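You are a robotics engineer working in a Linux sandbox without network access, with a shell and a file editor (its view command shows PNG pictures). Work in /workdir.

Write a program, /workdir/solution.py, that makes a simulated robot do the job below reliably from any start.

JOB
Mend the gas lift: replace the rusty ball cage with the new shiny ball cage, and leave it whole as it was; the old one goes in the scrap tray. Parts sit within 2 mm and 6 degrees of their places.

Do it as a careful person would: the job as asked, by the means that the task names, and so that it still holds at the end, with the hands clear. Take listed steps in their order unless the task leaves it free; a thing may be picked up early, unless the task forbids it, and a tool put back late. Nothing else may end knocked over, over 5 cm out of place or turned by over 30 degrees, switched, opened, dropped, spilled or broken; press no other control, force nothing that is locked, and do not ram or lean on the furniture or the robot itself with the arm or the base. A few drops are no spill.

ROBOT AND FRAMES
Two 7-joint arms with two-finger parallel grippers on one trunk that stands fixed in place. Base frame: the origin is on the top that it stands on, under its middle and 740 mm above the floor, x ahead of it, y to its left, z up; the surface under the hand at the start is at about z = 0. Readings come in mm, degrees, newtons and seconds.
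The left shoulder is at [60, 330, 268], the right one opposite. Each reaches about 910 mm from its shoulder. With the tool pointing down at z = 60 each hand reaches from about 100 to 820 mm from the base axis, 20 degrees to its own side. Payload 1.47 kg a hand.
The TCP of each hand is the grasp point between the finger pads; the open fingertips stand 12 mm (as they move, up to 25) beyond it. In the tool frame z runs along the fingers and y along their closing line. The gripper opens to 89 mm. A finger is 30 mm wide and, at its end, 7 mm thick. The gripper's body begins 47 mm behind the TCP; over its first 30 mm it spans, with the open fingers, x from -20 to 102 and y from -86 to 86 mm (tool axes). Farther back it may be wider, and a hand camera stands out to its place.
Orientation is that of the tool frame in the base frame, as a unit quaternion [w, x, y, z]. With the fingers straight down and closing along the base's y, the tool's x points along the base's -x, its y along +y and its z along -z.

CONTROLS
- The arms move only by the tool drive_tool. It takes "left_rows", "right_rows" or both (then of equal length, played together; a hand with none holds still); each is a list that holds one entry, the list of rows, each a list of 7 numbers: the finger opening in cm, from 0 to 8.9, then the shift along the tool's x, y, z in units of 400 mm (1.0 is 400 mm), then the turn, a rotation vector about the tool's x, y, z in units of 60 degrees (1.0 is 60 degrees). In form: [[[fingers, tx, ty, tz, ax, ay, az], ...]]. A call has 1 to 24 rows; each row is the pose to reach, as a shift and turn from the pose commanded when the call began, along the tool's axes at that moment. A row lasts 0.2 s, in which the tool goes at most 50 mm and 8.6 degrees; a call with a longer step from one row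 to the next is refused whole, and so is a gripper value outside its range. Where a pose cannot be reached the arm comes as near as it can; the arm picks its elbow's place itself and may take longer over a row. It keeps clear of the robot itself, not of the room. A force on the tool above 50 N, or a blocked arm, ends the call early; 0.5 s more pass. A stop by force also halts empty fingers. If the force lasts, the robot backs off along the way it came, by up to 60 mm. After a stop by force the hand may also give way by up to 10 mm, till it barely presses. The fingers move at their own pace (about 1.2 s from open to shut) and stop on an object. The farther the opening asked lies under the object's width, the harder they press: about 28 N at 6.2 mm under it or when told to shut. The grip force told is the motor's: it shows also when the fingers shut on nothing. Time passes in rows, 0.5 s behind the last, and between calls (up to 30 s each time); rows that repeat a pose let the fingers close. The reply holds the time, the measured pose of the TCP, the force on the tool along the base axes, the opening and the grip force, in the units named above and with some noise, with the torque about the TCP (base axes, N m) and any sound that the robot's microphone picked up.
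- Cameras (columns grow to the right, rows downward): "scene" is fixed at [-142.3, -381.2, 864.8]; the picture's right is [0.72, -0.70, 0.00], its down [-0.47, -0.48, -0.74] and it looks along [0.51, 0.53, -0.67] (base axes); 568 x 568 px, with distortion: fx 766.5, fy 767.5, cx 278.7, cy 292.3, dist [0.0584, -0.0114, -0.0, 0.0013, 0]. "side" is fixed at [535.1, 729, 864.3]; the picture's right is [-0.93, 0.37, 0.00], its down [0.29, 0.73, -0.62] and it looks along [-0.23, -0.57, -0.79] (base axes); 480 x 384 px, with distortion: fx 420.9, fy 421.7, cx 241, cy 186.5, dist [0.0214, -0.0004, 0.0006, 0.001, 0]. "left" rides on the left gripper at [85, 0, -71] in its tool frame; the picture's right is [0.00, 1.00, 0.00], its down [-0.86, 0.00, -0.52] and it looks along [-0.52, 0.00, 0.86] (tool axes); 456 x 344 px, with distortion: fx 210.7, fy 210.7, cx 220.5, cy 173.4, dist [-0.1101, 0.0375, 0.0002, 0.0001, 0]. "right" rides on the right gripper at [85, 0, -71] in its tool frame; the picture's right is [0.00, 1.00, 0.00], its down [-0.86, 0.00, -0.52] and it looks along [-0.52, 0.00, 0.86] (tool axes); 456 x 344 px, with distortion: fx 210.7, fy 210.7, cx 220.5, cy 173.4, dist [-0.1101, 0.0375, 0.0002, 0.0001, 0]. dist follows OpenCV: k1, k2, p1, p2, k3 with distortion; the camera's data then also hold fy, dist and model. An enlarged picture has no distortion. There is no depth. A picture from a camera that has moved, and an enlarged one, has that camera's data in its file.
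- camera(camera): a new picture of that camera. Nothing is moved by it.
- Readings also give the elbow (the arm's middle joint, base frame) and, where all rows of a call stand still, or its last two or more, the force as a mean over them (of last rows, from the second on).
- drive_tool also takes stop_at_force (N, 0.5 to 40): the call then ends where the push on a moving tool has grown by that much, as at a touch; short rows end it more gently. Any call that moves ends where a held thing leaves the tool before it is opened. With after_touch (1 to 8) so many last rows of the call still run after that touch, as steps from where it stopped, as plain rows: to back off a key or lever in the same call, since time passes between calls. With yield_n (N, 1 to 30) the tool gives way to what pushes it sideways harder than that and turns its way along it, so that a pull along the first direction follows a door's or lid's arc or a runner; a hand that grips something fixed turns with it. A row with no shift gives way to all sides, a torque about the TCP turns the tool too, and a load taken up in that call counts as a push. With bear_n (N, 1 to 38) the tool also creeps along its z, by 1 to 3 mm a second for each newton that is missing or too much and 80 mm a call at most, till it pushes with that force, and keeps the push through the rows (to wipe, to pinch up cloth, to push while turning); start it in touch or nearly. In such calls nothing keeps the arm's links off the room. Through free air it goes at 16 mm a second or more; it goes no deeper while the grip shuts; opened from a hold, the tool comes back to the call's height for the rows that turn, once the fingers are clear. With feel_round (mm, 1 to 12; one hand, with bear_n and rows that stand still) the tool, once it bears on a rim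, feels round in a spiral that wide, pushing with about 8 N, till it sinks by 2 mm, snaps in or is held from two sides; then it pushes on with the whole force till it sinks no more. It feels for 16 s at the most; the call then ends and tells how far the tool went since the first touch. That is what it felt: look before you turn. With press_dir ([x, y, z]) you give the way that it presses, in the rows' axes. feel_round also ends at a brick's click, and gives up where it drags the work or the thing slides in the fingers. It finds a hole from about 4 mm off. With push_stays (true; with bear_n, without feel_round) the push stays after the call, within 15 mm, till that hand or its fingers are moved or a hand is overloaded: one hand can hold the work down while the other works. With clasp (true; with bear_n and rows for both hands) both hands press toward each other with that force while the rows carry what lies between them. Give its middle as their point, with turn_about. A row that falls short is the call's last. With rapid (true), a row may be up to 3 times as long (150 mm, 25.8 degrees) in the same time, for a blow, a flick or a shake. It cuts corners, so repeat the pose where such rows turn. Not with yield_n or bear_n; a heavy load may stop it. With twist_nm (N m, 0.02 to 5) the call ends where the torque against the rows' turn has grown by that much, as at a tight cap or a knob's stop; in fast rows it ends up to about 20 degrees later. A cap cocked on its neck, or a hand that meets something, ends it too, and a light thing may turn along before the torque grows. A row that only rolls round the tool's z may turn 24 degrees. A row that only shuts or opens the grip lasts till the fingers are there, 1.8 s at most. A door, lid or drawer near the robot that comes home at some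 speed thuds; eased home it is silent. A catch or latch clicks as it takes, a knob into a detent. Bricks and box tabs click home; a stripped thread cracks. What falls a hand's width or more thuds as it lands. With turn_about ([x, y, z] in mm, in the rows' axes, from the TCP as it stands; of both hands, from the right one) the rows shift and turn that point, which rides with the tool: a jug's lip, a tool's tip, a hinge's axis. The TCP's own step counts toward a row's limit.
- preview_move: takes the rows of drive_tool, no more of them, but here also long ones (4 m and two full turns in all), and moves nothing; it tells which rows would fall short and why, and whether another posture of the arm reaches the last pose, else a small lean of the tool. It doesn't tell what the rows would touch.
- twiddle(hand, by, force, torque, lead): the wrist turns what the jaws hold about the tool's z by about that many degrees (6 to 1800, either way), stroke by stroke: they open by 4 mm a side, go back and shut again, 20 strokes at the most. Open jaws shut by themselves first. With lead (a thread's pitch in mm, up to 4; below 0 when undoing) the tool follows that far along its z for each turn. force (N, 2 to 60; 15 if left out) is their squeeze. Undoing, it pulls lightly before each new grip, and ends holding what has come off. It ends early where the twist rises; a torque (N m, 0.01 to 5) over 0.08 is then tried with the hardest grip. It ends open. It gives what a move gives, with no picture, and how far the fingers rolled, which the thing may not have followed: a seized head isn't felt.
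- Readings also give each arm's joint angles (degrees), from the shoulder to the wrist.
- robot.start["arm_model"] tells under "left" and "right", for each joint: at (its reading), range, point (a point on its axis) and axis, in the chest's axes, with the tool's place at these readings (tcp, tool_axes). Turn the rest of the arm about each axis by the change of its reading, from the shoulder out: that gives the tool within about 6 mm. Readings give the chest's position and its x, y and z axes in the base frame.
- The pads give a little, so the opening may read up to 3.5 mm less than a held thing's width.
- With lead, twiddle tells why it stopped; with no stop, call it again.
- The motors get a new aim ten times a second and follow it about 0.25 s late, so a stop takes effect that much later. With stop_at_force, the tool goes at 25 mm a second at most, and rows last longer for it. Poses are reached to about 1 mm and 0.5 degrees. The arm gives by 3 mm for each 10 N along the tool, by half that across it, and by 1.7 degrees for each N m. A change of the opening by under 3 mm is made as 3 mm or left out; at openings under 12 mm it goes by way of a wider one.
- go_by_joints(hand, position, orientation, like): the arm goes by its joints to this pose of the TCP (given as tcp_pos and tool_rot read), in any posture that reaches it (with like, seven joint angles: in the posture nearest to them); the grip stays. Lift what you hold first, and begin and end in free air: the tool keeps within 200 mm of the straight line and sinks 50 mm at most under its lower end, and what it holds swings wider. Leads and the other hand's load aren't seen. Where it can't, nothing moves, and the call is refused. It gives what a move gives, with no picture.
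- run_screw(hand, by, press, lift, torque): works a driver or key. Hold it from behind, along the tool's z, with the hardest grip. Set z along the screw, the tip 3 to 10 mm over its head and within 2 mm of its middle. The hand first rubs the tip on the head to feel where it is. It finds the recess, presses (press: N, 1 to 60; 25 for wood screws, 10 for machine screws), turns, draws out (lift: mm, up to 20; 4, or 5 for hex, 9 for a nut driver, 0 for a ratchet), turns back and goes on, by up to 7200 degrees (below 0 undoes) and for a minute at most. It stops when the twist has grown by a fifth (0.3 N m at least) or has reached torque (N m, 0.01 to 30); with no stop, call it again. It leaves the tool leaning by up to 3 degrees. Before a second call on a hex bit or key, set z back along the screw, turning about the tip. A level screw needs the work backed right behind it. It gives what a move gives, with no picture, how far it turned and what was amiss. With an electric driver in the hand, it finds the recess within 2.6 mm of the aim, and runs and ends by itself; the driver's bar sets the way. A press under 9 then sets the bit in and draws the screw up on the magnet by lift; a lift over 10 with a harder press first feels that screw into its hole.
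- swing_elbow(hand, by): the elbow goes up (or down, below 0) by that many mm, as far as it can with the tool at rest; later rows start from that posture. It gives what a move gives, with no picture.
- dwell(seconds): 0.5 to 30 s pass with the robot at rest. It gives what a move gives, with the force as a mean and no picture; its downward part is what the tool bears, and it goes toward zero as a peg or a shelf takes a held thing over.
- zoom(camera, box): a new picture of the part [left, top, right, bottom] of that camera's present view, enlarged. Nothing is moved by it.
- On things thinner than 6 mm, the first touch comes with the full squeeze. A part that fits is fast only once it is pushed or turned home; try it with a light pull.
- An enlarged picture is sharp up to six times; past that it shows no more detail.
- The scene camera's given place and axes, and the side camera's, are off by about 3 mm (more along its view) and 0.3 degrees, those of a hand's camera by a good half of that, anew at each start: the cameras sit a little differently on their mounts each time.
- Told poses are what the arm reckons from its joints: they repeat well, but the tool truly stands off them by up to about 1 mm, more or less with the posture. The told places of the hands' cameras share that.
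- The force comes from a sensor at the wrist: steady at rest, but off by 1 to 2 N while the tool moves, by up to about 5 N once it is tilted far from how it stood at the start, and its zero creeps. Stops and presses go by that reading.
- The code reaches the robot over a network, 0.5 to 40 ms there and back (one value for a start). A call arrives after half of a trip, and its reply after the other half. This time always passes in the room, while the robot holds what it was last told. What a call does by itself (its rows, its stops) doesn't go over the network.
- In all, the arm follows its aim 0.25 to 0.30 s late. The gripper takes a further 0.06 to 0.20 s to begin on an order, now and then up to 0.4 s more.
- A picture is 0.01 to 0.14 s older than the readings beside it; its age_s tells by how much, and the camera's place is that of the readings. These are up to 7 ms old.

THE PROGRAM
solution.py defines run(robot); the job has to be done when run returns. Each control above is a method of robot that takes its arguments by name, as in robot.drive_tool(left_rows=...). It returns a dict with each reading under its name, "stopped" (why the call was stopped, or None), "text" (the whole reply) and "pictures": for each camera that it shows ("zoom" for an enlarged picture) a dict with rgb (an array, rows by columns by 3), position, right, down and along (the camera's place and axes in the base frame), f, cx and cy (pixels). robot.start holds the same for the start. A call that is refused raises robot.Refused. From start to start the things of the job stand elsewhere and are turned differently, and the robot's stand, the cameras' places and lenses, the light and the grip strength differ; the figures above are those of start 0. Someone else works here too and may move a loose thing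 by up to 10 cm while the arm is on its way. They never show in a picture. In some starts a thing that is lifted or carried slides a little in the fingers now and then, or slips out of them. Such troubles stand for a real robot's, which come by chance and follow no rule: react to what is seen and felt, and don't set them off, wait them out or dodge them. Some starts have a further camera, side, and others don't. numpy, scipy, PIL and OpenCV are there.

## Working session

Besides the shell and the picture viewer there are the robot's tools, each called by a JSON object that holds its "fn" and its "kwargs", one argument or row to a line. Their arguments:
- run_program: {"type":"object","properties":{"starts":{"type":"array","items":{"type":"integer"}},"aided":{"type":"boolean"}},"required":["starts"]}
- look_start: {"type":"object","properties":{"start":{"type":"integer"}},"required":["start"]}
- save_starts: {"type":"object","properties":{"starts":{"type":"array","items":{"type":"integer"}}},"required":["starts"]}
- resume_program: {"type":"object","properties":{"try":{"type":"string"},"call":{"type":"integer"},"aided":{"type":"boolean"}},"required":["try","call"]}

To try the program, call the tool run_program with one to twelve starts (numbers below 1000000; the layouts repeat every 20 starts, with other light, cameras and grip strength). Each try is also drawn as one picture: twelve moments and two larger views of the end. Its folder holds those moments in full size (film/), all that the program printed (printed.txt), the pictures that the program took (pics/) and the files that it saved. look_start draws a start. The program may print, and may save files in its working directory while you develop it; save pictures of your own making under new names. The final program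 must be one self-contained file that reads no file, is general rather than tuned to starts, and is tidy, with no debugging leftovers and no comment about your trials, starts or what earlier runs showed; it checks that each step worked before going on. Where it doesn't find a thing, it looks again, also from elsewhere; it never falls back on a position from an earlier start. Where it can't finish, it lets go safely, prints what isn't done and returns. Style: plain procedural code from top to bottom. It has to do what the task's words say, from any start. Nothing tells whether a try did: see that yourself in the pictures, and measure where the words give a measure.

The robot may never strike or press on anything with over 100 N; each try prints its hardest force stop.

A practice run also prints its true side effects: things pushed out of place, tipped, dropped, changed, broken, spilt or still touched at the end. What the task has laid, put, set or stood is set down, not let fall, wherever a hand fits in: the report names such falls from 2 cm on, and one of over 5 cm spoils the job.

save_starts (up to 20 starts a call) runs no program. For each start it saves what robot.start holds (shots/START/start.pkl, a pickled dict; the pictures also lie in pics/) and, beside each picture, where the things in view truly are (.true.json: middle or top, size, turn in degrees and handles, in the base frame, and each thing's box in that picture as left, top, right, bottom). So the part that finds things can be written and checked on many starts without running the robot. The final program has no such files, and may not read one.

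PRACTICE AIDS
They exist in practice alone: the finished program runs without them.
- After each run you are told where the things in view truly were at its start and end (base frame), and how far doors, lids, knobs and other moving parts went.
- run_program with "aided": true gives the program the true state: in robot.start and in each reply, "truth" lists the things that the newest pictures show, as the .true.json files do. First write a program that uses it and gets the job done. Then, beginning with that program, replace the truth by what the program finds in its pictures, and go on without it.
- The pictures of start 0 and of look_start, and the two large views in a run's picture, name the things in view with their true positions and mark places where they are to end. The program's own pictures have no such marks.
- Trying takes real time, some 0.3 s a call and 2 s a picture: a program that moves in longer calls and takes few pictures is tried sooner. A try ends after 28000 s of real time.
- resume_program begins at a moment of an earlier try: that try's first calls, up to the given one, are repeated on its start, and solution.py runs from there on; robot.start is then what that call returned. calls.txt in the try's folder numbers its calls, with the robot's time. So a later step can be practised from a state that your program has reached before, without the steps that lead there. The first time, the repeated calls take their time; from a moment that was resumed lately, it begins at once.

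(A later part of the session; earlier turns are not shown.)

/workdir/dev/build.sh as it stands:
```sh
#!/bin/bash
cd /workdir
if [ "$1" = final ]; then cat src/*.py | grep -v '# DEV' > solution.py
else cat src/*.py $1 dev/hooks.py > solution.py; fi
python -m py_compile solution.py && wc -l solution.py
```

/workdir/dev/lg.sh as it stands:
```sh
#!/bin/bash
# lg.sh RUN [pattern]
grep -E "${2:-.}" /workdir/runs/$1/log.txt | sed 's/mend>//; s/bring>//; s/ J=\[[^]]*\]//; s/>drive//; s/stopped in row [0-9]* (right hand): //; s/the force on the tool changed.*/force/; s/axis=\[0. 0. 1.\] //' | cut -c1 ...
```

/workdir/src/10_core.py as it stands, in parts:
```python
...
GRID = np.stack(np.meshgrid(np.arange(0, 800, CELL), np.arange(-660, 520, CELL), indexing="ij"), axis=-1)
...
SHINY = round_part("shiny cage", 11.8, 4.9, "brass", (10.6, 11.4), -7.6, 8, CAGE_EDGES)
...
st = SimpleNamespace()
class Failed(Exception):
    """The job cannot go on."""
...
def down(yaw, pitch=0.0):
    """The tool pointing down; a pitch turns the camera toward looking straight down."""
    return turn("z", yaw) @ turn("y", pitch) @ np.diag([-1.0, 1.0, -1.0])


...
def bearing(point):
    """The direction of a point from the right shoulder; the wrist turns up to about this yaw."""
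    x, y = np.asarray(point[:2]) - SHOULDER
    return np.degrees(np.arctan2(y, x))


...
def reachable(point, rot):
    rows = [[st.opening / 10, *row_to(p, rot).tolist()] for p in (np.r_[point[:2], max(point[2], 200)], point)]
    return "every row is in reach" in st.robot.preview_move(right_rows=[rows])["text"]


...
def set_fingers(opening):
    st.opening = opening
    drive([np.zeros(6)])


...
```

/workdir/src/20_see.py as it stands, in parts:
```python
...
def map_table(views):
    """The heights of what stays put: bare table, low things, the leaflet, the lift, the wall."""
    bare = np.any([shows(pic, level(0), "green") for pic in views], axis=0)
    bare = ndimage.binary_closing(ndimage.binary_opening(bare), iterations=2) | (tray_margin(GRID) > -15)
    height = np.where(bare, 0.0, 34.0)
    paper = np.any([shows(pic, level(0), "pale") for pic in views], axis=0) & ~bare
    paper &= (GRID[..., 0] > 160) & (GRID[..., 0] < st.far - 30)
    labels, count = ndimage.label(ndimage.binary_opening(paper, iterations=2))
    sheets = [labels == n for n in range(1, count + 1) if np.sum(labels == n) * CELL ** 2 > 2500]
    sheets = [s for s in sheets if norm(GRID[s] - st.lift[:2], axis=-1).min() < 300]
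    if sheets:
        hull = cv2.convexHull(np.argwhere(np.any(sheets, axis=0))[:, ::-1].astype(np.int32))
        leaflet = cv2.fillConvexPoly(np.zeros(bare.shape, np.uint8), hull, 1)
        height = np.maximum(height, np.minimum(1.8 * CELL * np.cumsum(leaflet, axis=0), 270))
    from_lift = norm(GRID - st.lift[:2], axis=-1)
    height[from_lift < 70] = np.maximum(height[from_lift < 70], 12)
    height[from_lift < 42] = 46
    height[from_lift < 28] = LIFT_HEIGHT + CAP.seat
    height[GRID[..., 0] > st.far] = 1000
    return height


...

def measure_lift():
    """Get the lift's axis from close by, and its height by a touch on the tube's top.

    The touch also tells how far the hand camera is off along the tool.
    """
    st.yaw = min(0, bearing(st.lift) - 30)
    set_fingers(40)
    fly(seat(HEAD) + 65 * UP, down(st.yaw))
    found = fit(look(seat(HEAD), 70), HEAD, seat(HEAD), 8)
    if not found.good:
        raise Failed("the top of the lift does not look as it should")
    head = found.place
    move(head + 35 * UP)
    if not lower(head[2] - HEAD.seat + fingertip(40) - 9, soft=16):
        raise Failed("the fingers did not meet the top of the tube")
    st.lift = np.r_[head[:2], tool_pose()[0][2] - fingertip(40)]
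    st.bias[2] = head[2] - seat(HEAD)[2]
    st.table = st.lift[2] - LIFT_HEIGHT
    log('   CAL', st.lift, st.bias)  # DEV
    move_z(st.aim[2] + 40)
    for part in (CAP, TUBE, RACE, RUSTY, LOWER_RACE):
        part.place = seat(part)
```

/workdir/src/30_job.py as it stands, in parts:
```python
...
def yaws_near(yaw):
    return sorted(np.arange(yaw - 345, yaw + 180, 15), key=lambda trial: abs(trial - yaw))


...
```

View /workdir/runs/012_start15/film.png

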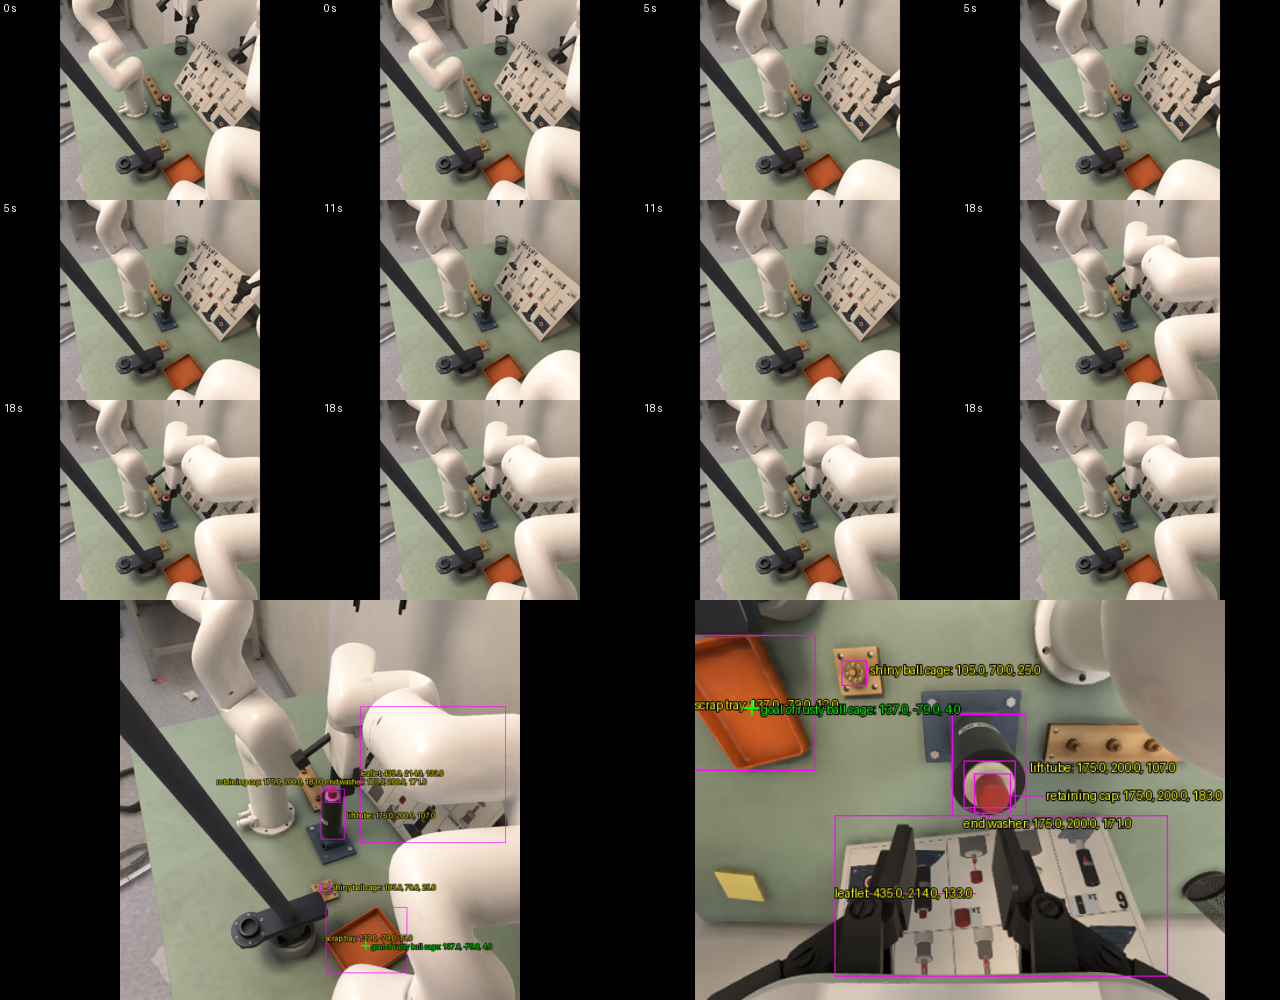

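```bash
cd /workdir; tail -5 runs/012_start15/calls.txt | cut -c1-700; dev/lg.sh 011_start15 . 220 | head -40; dev/lg.sh 009_start15 . 220 | head -60
```

```text
10 7.6 s preview_move
11 11.4 s drive_tool
12 11.4 s camera
13 13.3 s drive_tool
14 17.7 s drive_tool
#1 [2.2] go_by_joints l p=[400.0, 479.8, 430.0] ypr=[60.   0.1  0.2] F=[-0.3, -0.2, -0.2] g=88.8/0.0
#2 [3.4] go_by_joints r p=[379.8, -130.1, 369.7] ypr=[-0.  25.   0.3] F=[-0.1, -0.1, -0.3] g=88.8/0.0
#3 [4.3] explore>survey>fly r p=[379.8, -129.8, 370.0] ypr=[ 0.2 25.2 -0.3] F=[0.2, 0.3, -0.3] g=88.8/0.2
#4   pic p001 explore>survey
   balance [151. 159. 131.] [0.97 1.   1.04]
   lift score 0.1329895
#5   pic p002 explore>find_lift
   FIT p002 lift guess=[182.  182.  172.8] got=[182.81 182.18 172.8 ] sharp=0.25 col=0.40
   block score 0.98185945
#6   pic p003 explore>find_new_cage
   FIT p003 shiny cage guess=[117.85  56.97  27.  ] got=[110.42  67.22  27.  ] sharp=0.50 col=0.01
   tray [144. -78.] [130. 114.] 11
#7 [7.8] explore>survey>fly r p=[349.5, 109.7, 369.1] ypr=[ 0.1 25.2 -0.4] F=[-0.1, -0.1, -0.1] g=88.8/0.1
#8   pic p004 explore>survey
   lift score 0.25562596
#9   pic p005 explore>find_lift
   FIT p005 lift guess=[178.  196.  172.8] got=[173.82 201.39 172.8 ] sharp=0.96 col=0.68
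   block score 0.7324263
#10   pic p006 explore>find_new_cage
   FIT p006 shiny cage guess=[119.01  69.12  27.  ] got=[112.14  71.25  27.  ] sharp=0.51 col=0.00
#11   pic p007 explore>find_new_cage
   FIT p007 shiny cage guess=[196.89 478.03  27.  ] got=[195.46 490.5   27.  ] sharp=0.55 col=0.00
#12 [12.6] explore>survey>fly r p=[458.0, -261.0, 372.6] ypr=[-18.5  25.2  -0. ] F=[0.1, -0.1, -0.5] g=88.8/0.1 STOP the arm was blocked (hand on something outside); the comma >> the right wrist leant on something, up to
FAILED the hand does not get to its place
#1 [2.2] go_by_joints l p=[400.2, 480.3, 430.0] ypr=[60.1  0.1 -0.1] F=[-0.6, 0.1, -0.4] g=88.8/0.0
elbow [20.9, 329.0, 563.0]
#2 [3.3] go_by_joints r p=[380.2, -129.9, 369.9] ypr=[-0.  24.6  0.3] F=[0.0, 0.2, -0.1] g=88.8/0.1
elbow [106.1, -309.2, 561.2]
#3   pic p001 
#4 [4.9] go_by_joints r p=[350.0, 110.3, 370.1] ypr=[ 0.  25.1 -0.3] F=[0.1, -0.1, -0.1] g=88.8/0.0
elbow [211.9, -213.1, 496.2]
#5   pic p002 
#6   pic p003 
```

```bash
cd /workdir; python - <<'E'
import re
p='src/20_see.py'; s=open(p).read()
s=s.replace('''    st.yaw = min(0, bearing(st.lift) - 30)
    set_fingers(40)
''','''    st.yaw = working_yaw()
    set_fingers(40)
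''')
s=s.replace('''def measure_lift():''','''def working_yaw():
    """The hand's yaw for all work on the rod: it must get there with room to spare."""
    ends = [st.lift + (-8, 12, -10), st.lift + (-8, 12, 170)]
    for yaw in yaws_near(min(0, bearing(st.lift) - 30)):
        if -179 < yaw < bearing(st.lift) - 15 and all(reachable(end, down(yaw)) for end in ends):
            return yaw
    raise Failed("the lift is out of reach")


def measure_lift():''')
s=s.replace('''    from_lift = norm(GRID - st.lift[:2], axis=-1)
''','''    if SHINY.place is not None:
        height[norm(GRID - SHINY.place[:2], axis=-1) < 45] = 14
    from_lift = norm(GRID - st.lift[:2], axis=-1)
''')
open(p,'w').write(s)
E
dev/build.sh
```

```text
946 solution.py
```

{"fn": "run_program", "kwargs": {
  "starts": [15,1,2,3,6,7,8,9,11,12],
  "aided": true
}}

```text
start 15: the program ran to its end; ended at 12 s after 28 calls; force stops 0; side effects: none; picture: runs/013_start15/film.png
truly, at the start (base frame, mm): shiny ball cage middle [105.0, 70.0, 25.0], turned -90.0 degrees; lift tube middle [175.0, 200.0, 107.0], turned -90.0 degrees; end washer middle [175.0, 200.0, 171.0], turned -90.0 degrees; retaining cap middle [175.0, 200.0, 183.0], turned -90.0 degrees; scrap tray top [137.0, -79.0, 4.0], turned -80.0 degrees; leaflet middle [435.0, 214.0, 133.0], turned -83.0 degrees
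truly, at the end (base frame, mm): shiny ball cage middle [105.0, 70.0, 25.0], turned -90.0 degrees; lift tube middle [175.0, 200.0, 107.0], turned -90.0 degrees; end washer middle [175.0, 200.0, 171.0], turned -90.0 degrees; retaining cap middle [175.0, 200.0, 183.0], turned -90.0 degrees; scrap tray top [137.0, -79.0, 4.0], turned -80.0 degrees; sticky notes middle [465.0, -250.0, 5.0], turned -98.0 degrees; leaflet middle [435.0, 214.0, 133.0], turned -83.0 degrees
Not done: the lift is out of reach

start 1: the program ran to its end; ended at 470 s after 364 calls; force stops 0; side effects: none; picture: runs/013_start1/film.png
truly, at the start (base frame, mm): shiny ball cage middle [305.0, -30.0, 25.0], turned -90.0 degrees; lift tube middle [375.0, 100.0, 107.0], turned -90.0 degrees; end washer middle [375.0, 100.0, 171.0], turned -90.0 degrees; retaining cap middle [375.0, 100.0, 183.0], turned -90.0 degrees; scrap tray top [238.0, -118.0, 4.0], turned 93.0 degrees; leaflet middle [570.0, 87.0, 133.0], turned -75.0 degrees; scrap tray middle [238.0, -118.0, 13.0], turned 93.0 degrees
truly, at the end (base frame, mm): shiny ball cage middle [375.0, 100.0, 160.0], turned -90.0 degrees; lift tube middle [375.0, 100.0, 107.0], turned -90.0 degrees; end washer middle [375.0, 100.0, 171.0], turned -76.0 degrees; retaining cap middle [375.0, 100.0, 183.0], turned -90.0 degrees; rusty ball cage middle [237.0, -119.0, 7.0], turned -90.0 degrees; scrap tray top [238.0, -118.0, 4.0], turned 93.0 degrees; scrap tray middle [238.0, -118.0, 13.0], turned 93.0 degrees; leaflet middle [570.0, 87.0, 133.0], turned -75.0 degrees
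Once more: the tube or its washer sat wrongly in the hand.
Once more: the end washer does not go on the rod.
Done.

start 2: the program ran to its end; ended at 241 s after 217 calls; force stops 0; side effects: none; picture: runs/013_start2/film.png
truly, at the start (base frame, mm): shiny ball cage middle [205.0, -80.0, 25.0], turned -90.0 degrees; lift tube middle [275.0, 50.0, 107.0], turned -90.0 degrees; end washer middle [275.0, 50.0, 171.0], turned -90.0 degrees; retaining cap middle [275.0, 50.0, 183.0], turned -90.0 degrees; scrap tray top [247.0, -244.0, 4.0], turned -66.0 degrees; leaflet middle [536.0, 104.0, 133.0], turned -83.0 degrees; scrap tray middle [247.0, -244.0, 13.0], turned -66.0 degrees
truly, at the end (base frame, mm): rubber buffer middle [275.0, 50.0, 145.0], turned -81.0 degrees; bearing race middle [250.0, -76.0, 1.0], turned 23.0 degrees; shiny ball cage middle [205.0, -80.0, 25.0], turned -90.0 degrees; bearing race middle [170.0, 51.0, 19.0], turned -90.0 degrees; lift tube middle [219.0, 160.0, 63.0], turned -90.0 degrees; end washer middle [219.0, 160.0, 127.0], turned -90.0 degrees; retaining cap middle [170.0, 51.0, 9.0], turned -90.0 degrees; rusty ball cage middle [275.0, 50.0, 158.0], turned -85.0 degrees; scrap tray top [247.0, -244.0, 4.0], turned -66.0 degrees; leaflet middle [536.0, 104.0, 133.0], turned -83.0 degrees; scrap tray middle [247.0, -244.0, 13.0], turned -66.0 degrees; pen pot middle [595.0, 540.0, 49.0], turned -90.0 degrees
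Once more: the lower race came up with the rusty cage.
Once more: the fingers missed the rusty cage.
Once more: the lower race came up with the rusty cage.
Once more: the fingers missed the rusty cage.
Once more: the lower race came up with the rusty cage.
Once more: the fingers missed the rusty cage.
Once more: the lower race came up with the rusty cage.
Once more: the fingers missed the rusty cage.
Not done: the rusty cage could not be put in its place

start 3: the program ran to its end; ended at 275 s after 245 calls; force stops 0; side effects: none; picture: runs/013_start3/film.png
truly, at the start (base frame, mm): shiny ball cage middle [305.0, -130.0, 25.0], turned -90.0 degrees; lift tube middle [375.0, 0.0, 107.0], turned -90.0 degrees; end washer middle [375.0, 0.0, 171.0], turned -90.0 degrees; retaining cap middle [375.0, 0.0, 183.0], turned -90.0 degrees; scrap tray top [345.0, -252.0, 4.0], turned -85.0 degrees; scrap tray middle [345.0, -252.0, 13.0], turned -85.0 degrees; leaflet middle [627.0, 5.0, 133.0], turned -75.0 degrees
truly, at the end (base frame, mm): shiny ball cage middle [375.0, 0.0, 160.0], turned -90.0 degrees; lift tube middle [375.0, 0.0, 107.0], turned -90.0 degrees; end washer middle [375.0, 0.0, 171.0], turned -90.0 degrees; retaining cap middle [375.0, 0.0, 183.0], turned -90.0 degrees; rusty ball cage middle [347.0, -252.0, 7.0], turned -90.0 degrees; scrap tray top [345.0, -252.0, 4.0], turned -85.0 degrees; scrap tray middle [345.0, -252.0, 13.0], turned -85.0 degrees; leaflet middle [627.0, 5.0, 133.0], turned -75.0 degrees
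Once more: the lower race came up with the rusty cage.
Done.

start 6: the program ran to its end; ended at 255 s after 229 calls; force stops 0; side effects: none; picture: runs/013_start6/film.png
truly, at the start (base frame, mm): shiny ball cage middle [305.0, -130.0, 25.0], turned -90.0 degrees; lift tube middle [375.0, 0.0, 107.0], turned -90.0 degrees; end washer middle [375.0, 0.0, 171.0], turned -90.0 degrees; retaining cap middle [375.0, 0.0, 183.0], turned -90.0 degrees; scrap tray top [416.0, -157.0, 4.0], turned 28.0 degrees; scrap tray middle [416.0, -157.0, 13.0], turned 28.0 degrees
truly, at the end (base frame, mm): shiny ball cage middle [375.0, 0.0, 160.0], turned -90.0 degrees; lift tube middle [375.0, 0.0, 107.0], turned -90.0 degrees; end washer middle [375.0, 0.0, 171.0], turned -90.0 degrees; retaining cap middle [375.0, 0.0, 183.0], turned -90.0 degrees; rusty ball cage middle [416.0, -161.0, 7.0], turned -89.0 degrees; scrap tray top [416.0, -157.0, 4.0], turned 28.0 degrees; scrap tray middle [416.0, -157.0, 13.0], turned 28.0 degrees
Done.

start 7: the program ran to its end; ended at 434 s after 355 calls; force stops 0; side effects: none; picture: runs/013_start7/film.png
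truly, at the start (base frame, mm): shiny ball cage middle [305.0, -80.0, 25.0], turned -90.0 degrees; lift tube middle [375.0, 50.0, 107.0], turned -90.0 degrees; end washer middle [375.0, 50.0, 171.0], turned -90.0 degrees; retaining cap middle [375.0, 50.0, 183.0], turned -90.0 degrees; scrap tray top [426.0, -129.0, 4.0], turned -122.0 degrees; scrap tray middle [426.0, -129.0, 13.0], turned -122.0 degrees
truly, at the end (base frame, mm): shiny ball cage middle [375.0, 50.0, 160.0], turned -91.0 degrees; lift tube middle [375.0, 50.0, 107.0], turned -93.0 degrees; end washer middle [375.0, 50.0, 171.0], turned -75.0 degrees; retaining cap middle [375.0, 50.0, 183.0], turned -109.0 degrees; rusty ball cage middle [425.0, -129.0, 7.0], turned -103.0 degrees; scrap tray top [426.0, -129.0, 4.0], turned -122.0 degrees; scrap tray middle [426.0, -129.0, 13.0], turned -122.0 degrees
Once more: the tube or its washer sat wrongly in the hand.
Once more: the end washer does not go on the rod.
Done.

start 8: the program ran to its end; ended at 263 s after 231 calls; force stops 0; side effects: none; picture: runs/013_start8/film.png
truly, at the start (base frame, mm): shiny ball cage middle [305.0, -130.0, 25.0], turned -90.0 degrees; lift tube middle [375.0, 0.0, 107.0], turned -90.0 degrees; end washer middle [375.0, 0.0, 171.0], turned -90.0 degrees; retaining cap middle [375.0, 0.0, 183.0], turned -90.0 degrees; scrap tray top [390.0, -247.0, 4.0], turned -52.0 degrees; leaflet middle [627.0, 104.0, 133.0], turned -80.0 degrees; scrap tray middle [390.0, -247.0, 13.0], turned -52.0 degrees
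truly, at the end (base frame, mm): shiny ball cage middle [375.0, 0.0, 160.0], turned -89.0 degrees; lift tube middle [375.0, 0.0, 107.0], turned -97.0 degrees; end washer middle [375.0, 0.0, 171.0], turned -97.0 degrees; retaining cap middle [375.0, 0.0, 183.0], turned -90.0 degrees; rusty ball cage middle [389.0, -247.0, 7.0], turned -90.0 degrees; scrap tray top [390.0, -247.0, 4.0], turned -52.0 degrees; scrap tray middle [390.0, -247.0, 13.0], turned -52.0 degrees
Done.

start 9: the program ran to its end; ended at 332 s after 295 calls; force stops 0; side effects: none; picture: runs/013_start9/film.png
truly, at the start (base frame, mm): shiny ball cage middle [305.0, -130.0, 25.0], turned -90.0 degrees; lift tube middle [375.0, 0.0, 107.0], turned -90.0 degrees; end washer middle [375.0, 0.0, 171.0], turned -90.0 degrees; retaining cap middle [375.0, 0.0, 183.0], turned -90.0 degrees; scrap tray top [180.0, -41.0, 4.0], turned -23.0 degrees; leaflet middle [566.0, 82.0, 133.0], turned -95.0 degrees
truly, at the end (base frame, mm): shiny ball cage middle [375.0, 0.0, 160.0], turned -105.0 degrees; lift tube middle [375.0, 0.0, 107.0], turned -90.0 degrees; end washer middle [375.0, 0.0, 171.0], turned -90.0 degrees; retaining cap middle [375.0, 0.0, 183.0], turned -90.0 degrees; rusty ball cage middle [180.0, -41.0, 7.0], turned -91.0 degrees; scrap tray top [180.0, -41.0, 4.0], turned -23.0 degrees; scrap tray middle [180.0, -41.0, 13.0], turned -23.0 degrees; leaflet middle [566.0, 82.0, 133.0], turned -95.0 degrees
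Once more: the lower race came up with the rusty cage.
Once more: the lower race came up with the rusty cage.
Once more: the lower race came up with the rusty cage.
Done.

start 11: the program ran to its end; ended at 297 s after 255 calls; force stops 0; side effects: none; picture: runs/013_start11/film.png
truly, at the start (base frame, mm): shiny ball cage middle [255.0, -30.0, 25.0], turned -90.0 degrees; lift tube middle [325.0, 100.0, 107.0], turned -90.0 degrees; end washer middle [325.0, 100.0, 171.0], turned -90.0 degrees; retaining cap middle [325.0, 100.0, 183.0], turned -90.0 degrees; scrap tray top [300.0, -143.0, 4.0], turned -94.0 degrees; scrap tray middle [300.0, -143.0, 13.0], turned -94.0 degrees; leaflet middle [610.0, 30.0, 133.0], turned -93.0 degrees
truly, at the end (base frame, mm): shiny ball cage middle [325.0, 100.0, 160.0], turned -89.0 degrees; lift tube middle [325.0, 100.0, 107.0], turned -83.0 degrees; end washer middle [325.0, 100.0, 171.0], turned -83.0 degrees; retaining cap middle [325.0, 100.0, 183.0], turned -75.0 degrees; rusty ball cage middle [306.0, -145.0, 7.0], turned -90.0 degrees; scrap tray top [300.0, -143.0, 4.0], turned -94.0 degrees; scrap tray middle [300.0, -143.0, 13.0], turned -94.0 degrees; leaflet middle [610.0, 30.0, 133.0], turned -93.0 degrees
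Once more: the lower race came up with the rusty cage.
Done.

start 12: the program ran to its end; ended at 269 s after 228 calls; force stops 0; side effects: none; picture: runs/013_start12/film.png
truly, at the start (base frame, mm): shiny ball cage middle [305.0, -30.0, 25.0], turned -90.0 degrees; lift tube middle [375.0, 100.0, 107.0], turned -90.0 degrees; end washer middle [375.0, 100.0, 171.0], turned -90.0 degrees; retaining cap middle [375.0, 100.0, 183.0], turned -90.0 degrees; scrap tray top [300.0, -146.0, 4.0], turned -60.0 degrees; leaflet middle [626.0, 118.0, 133.0], turned -79.0 degrees; scrap tray middle [300.0, -146.0, 13.0], turned -60.0 degrees
truly, at the end (base frame, mm): shiny ball cage middle [375.0, 100.0, 160.0], turned -90.0 degrees; lift tube middle [375.0, 100.0, 107.0], turned -90.0 degrees; end washer middle [375.0, 100.0, 171.0], turned -90.0 degrees; retaining cap middle [375.0, 100.0, 183.0], turned -90.0 degrees; rusty ball cage middle [301.0, -149.0, 7.0], turned -90.0 degrees; scrap tray top [300.0, -146.0, 4.0], turned -60.0 degrees; scrap tray middle [300.0, -146.0, 13.0], turned -60.0 degrees
Done.
```

```bash
cd /workdir; dev/lg.sh 013_start2 . 190 | awk '/FIT p0.. rusty/ && !f {f=1} f' | head -120
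```

```text
   FIT p015 rusty cage guess=[275.02  49.36 161.83] got=[275.1   49.15 162.24] sharp=0.86 col=0.83
#89 [97.5] park_race>park_on_cap>inspect>fly r p=[170.4, 49.5, 225.0] ypr=[-0.1 -0.1 -0.1] F=[0.1, 0.1, -0.4] g=25.9/27.2
#90 [99.2] park_race>park_on_cap>inspect>fly r p=[170.2, 50.5, 89.1] ypr=[-0.1 -0.1 -0.1] F=[0.1, 0.3, 0.0] g=25.9/27.9
#91   pic p016 park_race>park_on_cap>inspect
   FIT p016 cap guess=[170.57  50.31  17.47] got=[170.69  50.26  17.17] sharp=0.98 col=1.00
#93 [100.5] park_race>park_on_cap>set_down>fly r p=[171.1, 50.0, 63.4] ypr=[-0.1 -0.1 -0.1] F=[-0.1, 0.3, -0.4] g=25.9/27.5
#94   pic p017 park_race>park_on_cap>set_down>check_hold
   FIT p017 upper race guess=[170.68  49.79  44.41] got=[171.61  50.05  44.81] axis=[-0.01  0.    1.  ] sharp=0.94 col=0.96
   hang upper race [ 0.46 -0.18 18.99] -> [-0.47  0.09 18.59] axis [ 0.01 -0.   -1.  ]
#95 [101.7] park_race>park_on_cap>set_down r p=[170.8, 50.1, 50.1] ypr=[-0.1 -0.1 -0.1] F=[0.1, 0.0, -0.2] g=25.9/28.4
#96 [102.8] park_race>park_on_cap>set_down>lower>move_z r p=[170.9, 49.9, 42.8] ypr=[-0.1 -0.1 -0.1] F=[0.1, 0.2, -0.1] g=25.9/28.2
#97 [104.7] park_race>park_on_cap>set_down>lower>move_z r p=[170.8, 50.4, 38.2] ypr=[-0.1 -0.1 -0.1] F=[0.0, 0.1, 0.3] g=25.9/28.0 STOP force
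#98 [105.6] park_race>park_on_cap>set_down>let_go>set_fingers r p=[170.8, 50.4, 38.1] ypr=[-0.1 -0.1 -0.1] F=[0.2, 0.0, -0.1] g=35.7/0.0
#99 [107.0] park_race>park_on_cap>set_down>let_go>move_z r p=[170.4, 49.8, 78.3] ypr=[-0.1 -0.1 -0.1] F=[0.2, 0.2, -0.2] g=35.7/0.1
#101 [107.9] lies_at>inspect>fly r p=[171.4, 50.4, 79.3] ypr=[-0.1  0.2  0.3] F=[0.1, 0.0, -0.2] g=35.7/0.1
#102   pic p018 lies_at>inspect
   FIT p018 upper race guess=[171.31  50.45  19.67] got=[170.75  50.2   19.95] sharp=0.99 col=1.00
   PUT upper race [171.31  50.45  19.67] [170.75  50.2   19.95]
#103 [110.0] locate>inspect>fly>move_z r p=[171.3, 49.7, 225.0] ypr=[-0.1  0.3  0.3] F=[0.0, 0.2, -0.2] g=35.7/0.0
#104 [111.5] locate>inspect>fly r p=[275.5, 49.3, 224.6] ypr=[0.1 0.2 0.3] F=[0.0, 0.3, -0.1] g=35.7/0.1
#105 [112.4] locate>inspect>fly r p=[275.1, 49.3, 224.6] ypr=[0.2 0.2 0.3] F=[0.0, 0.2, -0.2] g=35.7/0.0
#106   pic p019 locate>inspect
   FIT p019 rusty cage guess=[275.02  50.53 161.84] got=[275.    49.31 162.19] sharp=0.84 col=0.84
#107 [113.9] take>set_fingers r p=[275.1, 49.3, 224.6] ypr=[0.2 0.2 0.3] F=[0.1, 0.3, -0.4] g=32.9/0.1
#108 [115.1] take r p=[274.7, 48.9, 193.0] ypr=[0.2 0.2 0.3] F=[0.1, 0.2, -0.3] g=32.9/0.0
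#109 [116.0] take>lower>move_z r p=[274.7, 48.9, 189.9] ypr=[0.2 0.2 0.3] F=[0.4, 0.4, 0.0] g=32.9/0.0
#110 [117.9] take>lower>move_z r p=[274.5, 48.9, 184.5] ypr=[0.2 0.2 0.3] F=[0.2, 0.1, 0.0] g=32.9/0.1
#111 [119.3] take>set_fingers r p=[274.6, 49.2, 184.5] ypr=[0.2 0.2 0.3] F=[0.5, 1.1, -0.1] g=23.4/27.8
#112 [121.4] take>move_z r p=[274.7, 49.1, 213.8] ypr=[0.1 0.2 0.3] F=[-0.2, 0.5, -0.4] g=23.4/28.2
#113 [122.3] take>move_z r p=[275.7, 48.4, 225.1] ypr=[0.1 0.2 0.3] F=[0.2, 0.1, -0.3] g=23.4/27.7
#114 [123.3] scrap>check_left_behind>move_z r p=[275.0, 48.9, 240.7] ypr=[0.2 0.2 0.3] F=[0.3, 0.1, -0.4] g=23.4/27.7 >> heard: thud
#115   pic p020 scrap>check_left_behind
   FIT p020 lower race guess=[275.02  49.36 156.93] got=[275.89  49.71 152.27] sharp=0.32 col=0.02
#116 [124.5] scrap>check_left_behind>thread>fly r p=[274.9, 48.5, 225.3] ypr=[0.2 0.2 0.3] F=[0.2, 0.3, -0.3] g=23.4/27.5
#117   pic p021 scrap>check_left_behind>thread>check_hold
   FIT p021 rusty cage guess=[275.3   48.61 202.99] got=[275.49  48.74 202.52] axis=[-0. -0.  1.] sharp=0.90 col=1.00
   hang rusty cage [-0.49 -0.03 22.31] -> [-0.68  0.1  22.78] axis [ 0.01  0.01 -1.  ]
#118 [125.7] scrap>check_left_behind>thread r p=[274.9, 48.5, 219.0] ypr=[0.2 0.2 0.3] F=[0.3, 0.2, -0.4] g=23.4/28.2
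#119 [126.6] scrap>check_left_behind>thread>trim r p=[274.2, 49.5, 219.1] ypr=[0.2 0.2 0.3] F=[0.2, 0.1, -0.3] g=23.4/27.6
#120 [128.5] scrap>check_left_behind>thread>lower>move_z r p=[274.4, 49.5, 190.1] ypr=[0.2 0.2 0.3] F=[0.0, 0.0, 0.0] g=23.4/28.1
#121 [130.7] scrap>check_left_behind>thread>lower>move_z r p=[274.6, 49.3, 182.5] ypr=[0.2 0.2 0.3] F=[0.2, 0.0, -0.3] g=23.4/28.0
#122 [131.8] scrap>check_left_behind>thread>let_go>set_fingers r p=[274.6, 49.3, 182.5] ypr=[0.2 0.2 0.3] F=[0.3, 0.1, -0.2] g=33.6/0.1
#123 [133.1] scrap>check_left_behind>thread>let_go>move_z r p=[274.1, 49.6, 228.4] ypr=[0.1 0.2 0.3] F=[0.3, 0.3, -0.3] g=33.6/0.2
AGAIN the lower race came up with the rusty cage
#124 [134.3] let_go>set_fingers r p=[274.1, 49.6, 228.3] ypr=[0.1 0.2 0.3] F=[0.6, 0.5, -0.4] g=43.8/0.1
#125 [135.4] let_go>move_z r p=[274.2, 49.3, 268.6] ypr=[0.2 0.1 0.3] F=[0.2, 0.3, -0.1] g=43.8/0.0
#126 [136.5] locate>inspect>fly r p=[275.0, 49.2, 223.5] ypr=[0.2 0.2 0.3] F=[0.2, 0.5, -0.2] g=43.8/0.1
#127   pic p022 locate>inspect
   FIT p022 rusty cage guess=[275.02  49.36 161.83] got=[275.    49.24 159.92] sharp=0.84 col=0.83
#128 [137.7] take>set_fingers r p=[275.0, 49.1, 223.6] ypr=[0.1 0.2 0.3] F=[0.2, 0.3, -0.2] g=33.6/0.0
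#129 [138.8] take r p=[275.1, 49.1, 190.5] ypr=[0.2 0.2 0.3] F=[0.3, 0.3, -0.3] g=33.6/0.0
#130 [140.8] take>lower>move_z r p=[274.9, 48.7, 184.3] ypr=[0.2 0.2 0.3] F=[0.1, 0.3, -0.1] g=33.6/0.0
#131 [142.1] take>set_fingers r p=[275.5, 49.6, 185.9] ypr=[0.2 0.1 0.5] F=[0.1, 1.0, 2.8] g=8.0/28.3
AGAIN the fingers missed the rusty cage
#132 [143.3] let_go>set_fingers r p=[275.3, 50.0, 185.8] ypr=[ 0.2 -0.   0.5] F=[-0.2, 1.9, 2.8] g=17.5/0.1
#133 [144.6] let_go>move_z r p=[275.4, 48.8, 228.4] ypr=[0.2 0.1 0.5] F=[0.1, 0.3, 0.0] g=17.5/0.0
#134 [145.5] locate>inspect>fly r p=[275.4, 48.6, 225.2] ypr=[0.2 0.1 0.3] F=[0.1, 0.2, -0.1] g=17.5/0.1
#135   pic p023 locate>inspect
   FIT p023 rusty cage guess=[275.    49.24 159.92] got=[274.93  48.88 159.7 ] sharp=0.85 col=0.83
#136 [146.9] take>set_fingers r p=[275.4, 48.5, 225.2] ypr=[0.2 0.1 0.3] F=[-0.1, 0.5, -0.1] g=33.6/0.0
#137 [148.1] take r p=[275.0, 48.3, 190.6] ypr=[0.2 0.1 0.3] F=[0.1, 0.1, -0.1] g=33.6/0.1
#138 [149.2] take>lower>move_z r p=[275.0, 48.1, 182.9] ypr=[0.2 0.1 0.3] F=[0.0, 0.3, 0.0] g=33.6/0.0
#139 [151.1] take>lower>move_z r p=[275.2, 48.6, 176.7] ypr=[0.2 0.1 0.3] F=[0.1, 0.0, 0.1] g=33.6/0.1
#140 [152.5] take>set_fingers r p=[275.2, 49.1, 176.9] ypr=[0.2 0.1 0.3] F=[0.0, 2.6, 0.2] g=23.4/28.0
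#141 [154.6] take>move_z r p=[275.3, 49.0, 206.1] ypr=[0.  0.  0.5] F=[2.5, 3.9, -1.8] g=23.4/28.1
#142 [155.5] take>move_z r p=[274.5, 48.2, 220.3] ypr=[0.1 0.1 0.3] F=[0.1, 0.2, -0.3] g=23.4/27.8
#143 [156.5] scrap>check_left_behind>move_z r p=[275.4, 48.1, 235.4] ypr=[0.1 0.1 0.3] F=[0.1, 0.2, -0.2] g=23.4/27.5
#144   pic p024 scrap>check_left_behind
   FIT p024 lower race guess=[275.02  49.36 156.93] got=[274.98  49.6  153.8 ] sharp=0.33 col=0.03
#145 [157.7] scrap>check_left_behind>thread>fly r p=[275.3, 49.8, 220.1] ypr=[0.2 0.1 0.3] F=[-0.1, 0.3, -0.2] g=23.4/27.6
#146   pic p025 scrap>check_left_behind>thread>check_hold
   FIT p025 rusty cage guess=[275.03  49.58 202.9 ] got=[275.43  49.93 202.66] axis=[-0.01 -0.    1.  ] sharp=0.89 col=1.00
   hang rusty cage [ 0.23 -0.33 17.2 ] -> [-0.17  0.02 17.44] axis [ 0.01  0.01 -1.  ]
#147 [158.9] scrap>check_left_behind>thread r p=[274.3, 48.9, 213.5] ypr=[0.2 0.1 0.3] F=[0.1, 0.0, -0.3] g=23.4/27.7
#148 [160.8] scrap>check_left_behind>thread>lower>move_z r p=[275.1, 49.2, 185.0] ypr=[ 0.2 -0.   0.5] F=[2.0, 2.2, 0.3] g=23.4/27.9
#149 [163.0] scrap>check_left_behind>thread>lower>move_z r p=[275.0, 49.4, 176.9] ypr=[0.2 0.1 0.3] F=[-0.1, 0.2, 0.3] g=23.4/28.2
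#150 [163.9] scrap>check_left_behind>thread>let_go>set_fingers r p=[275.0, 49.3, 176.8] ypr=[0.2 0.1 0.3] F=[0.0, 0.3, 0.0] g=33.2/0.0
#151 [165.2] scrap>check_left_behind>thread>let_go>move_z r p=[274.7, 48.8, 228.2] ypr=[0.2 0.1 0.3] F=[-0.1, 0.3, -0.2] g=33.2/0.1
AGAIN the lower race came up with the rusty cage
#152 [166.2] let_go>set_fingers r p=[274.7, 48.9, 228.2] ypr=[0.2 0.1 0.3] F=[0.1, 0.4, 0.0] g=43.0/0.1
#153 [167.3] let_go>move_z r p=[275.2, 48.2, 268.2] ypr=[0.2 0.1 0.5] F=[0.1, 0.2, -0.3] g=43.0/0.0
#154 [168.5] locate>inspect>fly r p=[275.0, 48.6, 223.4] ypr=[0.2 0.1 0.3] F=[0.4, 0.3, -0.3] g=43.0/0.1
#155   pic p026 locate>inspect
   FIT p026 rusty cage guess=[275.02  49.36 161.83] got=[274.63  49.18 159.94] sharp=0.84 col=0.84
#156 [169.8] take>set_fingers r p=[275.0, 48.5, 223.5] ypr=[0.2 0.1 0.3] F=[0.4, 0.2, -0.3] g=33.2/0.1
#157 [171.0] take r p=[274.4, 48.5, 190.6] ypr=[0.1 0.1 0.3] F=[0.3, 0.2, -0.1] g=33.2/0.0
#158 [172.9] take>lower>move_z r p=[274.3, 48.2, 184.4] ypr=[0.2 0.1 0.3] F=[0.2, 0.6, -0.1] g=33.2/0.1
#159 [174.4] take>set_fingers r p=[275.3, 49.7, 186.0] ypr=[ 0.2 -0.   0.5] F=[1.1, 3.1, 1.9] g=8.0/27.7
AGAIN the fingers missed the rusty cage
#160 [175.4] let_go>set_fingers r p=[275.2, 49.5, 186.0] ypr=[0.1 0.3 0.3] F=[0.7, 0.8, 4.0] g=17.5/0.0
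#161 [176.7] let_go>move_z r p=[274.6, 48.3, 228.7] ypr=[0.2 0.3 0.2] F=[0.2, 0.4, -0.4] g=17.5/0.1
#162 [177.7] locate>inspect>fly r p=[274.7, 48.6, 225.0] ypr=[0.2 0.3 0.2] F=[0.4, 0.6, 0.0] g=17.5/0.1
#163   pic p027 locate>inspect
   FIT p027 rusty cage guess=[274.63  49.18 159.94] got=[274.62  49.24 159.57] sharp=0.84 col=0.84
#164 [179.1] take>set_fingers r p=[274.7, 48.6, 225.0] ypr=[0.2 0.3 0.2] F=[0.4, 0.3, -0.1] g=33.6/0.0
#165 [180.2] take r p=[274.6, 49.0, 190.7] ypr=[0.2 0.2 0.2] F=[0.1, 0.4, 0.2] g=33.6/0.0
#166 [181.3] take>lower>move_z r p=[274.4, 48.4, 182.4] ypr=[0.2 0.2 0.2] F=[0.1, 0.1, 0.0] g=33.6/0.1
#167 [183.3] take>lower>move_z r p=[274.8, 48.8, 176.7] ypr=[0.2 0.2 0.3] F=[0.3, 0.3, -0.2] g=33.6/0.1
#168 [184.4] take>set_fingers r p=[274.8, 49.1, 176.8] ypr=[0.2 0.2 0.3] F=[0.3, 1.3, 0.1] g=23.4/28.0
#169 [186.5] take>move_z r p=[274.8, 49.2, 206.6] ypr=[0.1 0.2 0.3] F=[0.4, 0.4, -0.1] g=23.4/28.0
#170 [187.5] take>move_z r p=[274.6, 49.0, 221.5] ypr=[0.1 0.2 0.3] F=[0.4, 0.6, -0.3] g=23.4/27.6
#171 [188.4] scrap>check_left_behind>move_z r p=[274.9, 48.5, 235.7] ypr=[0.2 0.2 0.2] F=[0.3, 0.3, -0.6] g=23.4/28.2
#172   pic p028 scrap>check_left_behind
   FIT p028 lower race guess=[275.02  49.36 156.93] got=[275.35  49.67 152.84] sharp=0.33 col=0.02
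#173 [189.6] scrap>check_left_behind>thread>fly r p=[274.9, 48.9, 221.0] ypr=[0.2 0.2 0.3] F=[0.2, 0.3, 0.0] g=23.4/27.9
#174   pic p029 scrap>check_left_behind>thread>check_hold
   FIT p029 rusty cage guess=[274.72  49.04 203.77] got=[275.73  48.88 203.3 ] axis=[-0.01 -0.    1.  ] sharp=0.94 col=1.00
   hang rusty cage [ 0.11  0.03 17.23] -> [-0.9  -0.13 17.7 ] axis [ 0.01  0.01 -1.  ]
#175 [190.9] scrap>check_left_behind>thread r p=[273.7, 49.0, 214.0] ypr=[0.2 0.2 0.2] F=[0.2, 0.4, -0.2] g=23.4/28.4
#176 [192.8] scrap>check_left_behind>thread>lower>move_z r p=[274.6, 49.5, 185.2] ypr=[0.2 0.2 0.2] F=[0.5, 0.7, -0.1] g=23.4/27.6
#177 [194.9] scrap>check_left_behind>thread>lower>move_z r p=[274.4, 49.4, 177.0] ypr=[0.2 0.2 0.3] F=[0.5, 0.6, -0.3] g=23.4/28.0
#178 [195.9] scrap>check_left_behind>thread>let_go>set_fingers r p=[274.4, 49.4, 177.0] ypr=[0.2 0.2 0.3] F=[0.1, 0.6, 0.1] g=33.2/0.1
#179 [197.2] scrap>check_left_behind>thread>let_go>move_z r p=[274.1, 49.1, 228.6] ypr=[0.2 0.2 0.3] F=[0.4, 0.2, -0.3] g=33.2/0.0
AGAIN the lower race came up with the rusty cage
#180 [198.3] let_go>set_fingers r p=[274.2, 49.0, 228.6] ypr=[0.2 0.2 0.3] F=[0.5, 0.3, -0.1] g=43.0/0.1
#181 [199.5] let_go>move_z r p=[274.5, 48.9, 268.4] ypr=[0.2 0.2 0.3] F=[0.2, 0.5, -0.1] g=43.0/0.1
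#182 [200.6] locate>inspect>fly r p=[274.7, 48.8, 224.1] ypr=[0.2 0.2 0.3] F=[0.3, 0.5, 0.2] g=43.0/0.1
#183   pic p030 locate>inspect
   FIT p030 rusty cage guess=[275.02  49.36 161.83] got=[274.68  49.62 159.88] sharp=0.82 col=0.84
#184 [201.8] take>set_fingers r p=[274.7, 48.8, 223.9] ypr=[0.2 0.2 0.3] F=[0.3, 0.4, 0.1] g=33.2/0.1
```

```bash
cd /workdir; dev/lg.sh 013_start15 . 260 | tail -18
```

```text
   far 596.0
#13   preview right hand would fall short: row 1, 2 (row 1: the arm would meet the other arm; short by 46.0 mm and 2.0 degrees; no clear posture reaches the last pose from here; it does with the tool turned by [21.
#14   preview right hand would fall short: row 1, 2 (row 1: the arm would meet the other arm; short by 67.0 mm and 3.0 degrees; no clear posture reaches the last pose from here)
#15   preview right hand would fall short: row 1, 2 (row 1: the arm would meet the other arm; short by 17.0 mm and 1.0 degrees; no clear posture reaches the last pose from here; it does with the tool turned by [7.0
#16   preview right hand would fall short: row 1, 2 (row 1: the arm would meet the other arm; short by 76.0 mm and 3.0 degrees; no clear posture reaches the last pose from here)
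#17   preview right hand would fall short: row 1, 2 (row 1: the arm would meet the other arm; short by 23.0 mm and 2.0 degrees; no clear posture reaches the last pose from here; it does with the tool turned by [-7.
#18   preview right hand would fall short: row 1, 2 (row 1: the arm would meet the other arm; short by 76.0 mm and 5.0 degrees; no clear posture reaches the last pose from here)
#19   preview right hand would fall short: row 1, 2 (row 1: the arm would meet the other arm; short by 49.0 mm and 6.0 degrees; no clear posture reaches the last pose from here; it does with the tool turned by [0.0
#20   preview right hand would fall short: row 1, 2 (row 1: the arm would meet the other arm; short by 64.0 mm and 5.0 degrees; no clear posture reaches the last pose from here; it does with the tool turned by [-15
#21   preview right hand would fall short: row 1, 2 (row 1: the arm would meet the other arm; short by 57.0 mm and 8.0 degrees; no clear posture reaches the last pose from here; it does with the tool turned by [-8.
#22   preview right hand would fall short: row 1, 2 (row 1: the arm would meet the other arm; short by 20.0 mm and 2.0 degrees; no clear posture reaches the last pose from here; it does with the tool turned by [8.0
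#23   preview right hand would fall short: row 1, 2 (row 1: the arm would meet the other arm; short by 24.0 mm and 3.0 degrees; no clear posture reaches the last pose from here; it does with the tool turned by [21.
#24   preview right hand would fall short: row 1, 2 (row 1: the arm would meet the other arm; short by 41.0 mm and 6.0 degrees; no clear posture reaches the last pose from here; it does with the tool turned by [29.
#25   preview right hand would fall short: row 1, 2 (row 1: the arm would meet the other arm; short by 52.0 mm and 10.0 degrees; no clear posture reaches the last pose from here; it does with the tool turned by [-8
#26   preview right hand would fall short: row 1, 2 (row 1: the arm would meet the other arm; short by 55.0 mm and 11.0 degrees; no clear posture reaches the last pose from here; it does with the tool turned by [21
#27   preview right hand would fall short: row 1, 2 (row 1: the arm would meet the other arm; short by 52.0 mm and 11.0 degrees; no clear posture reaches the last pose from here; it does with the tool turned by [13
#28   preview right hand would fall short: row 1, 2 (row 1: the arm would meet the other arm; short by 9.0 mm and 2.0 degrees; no clear posture reaches the last pose from here; it does with the tool turned by [14.0
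FAILED the lift is out of reach
```

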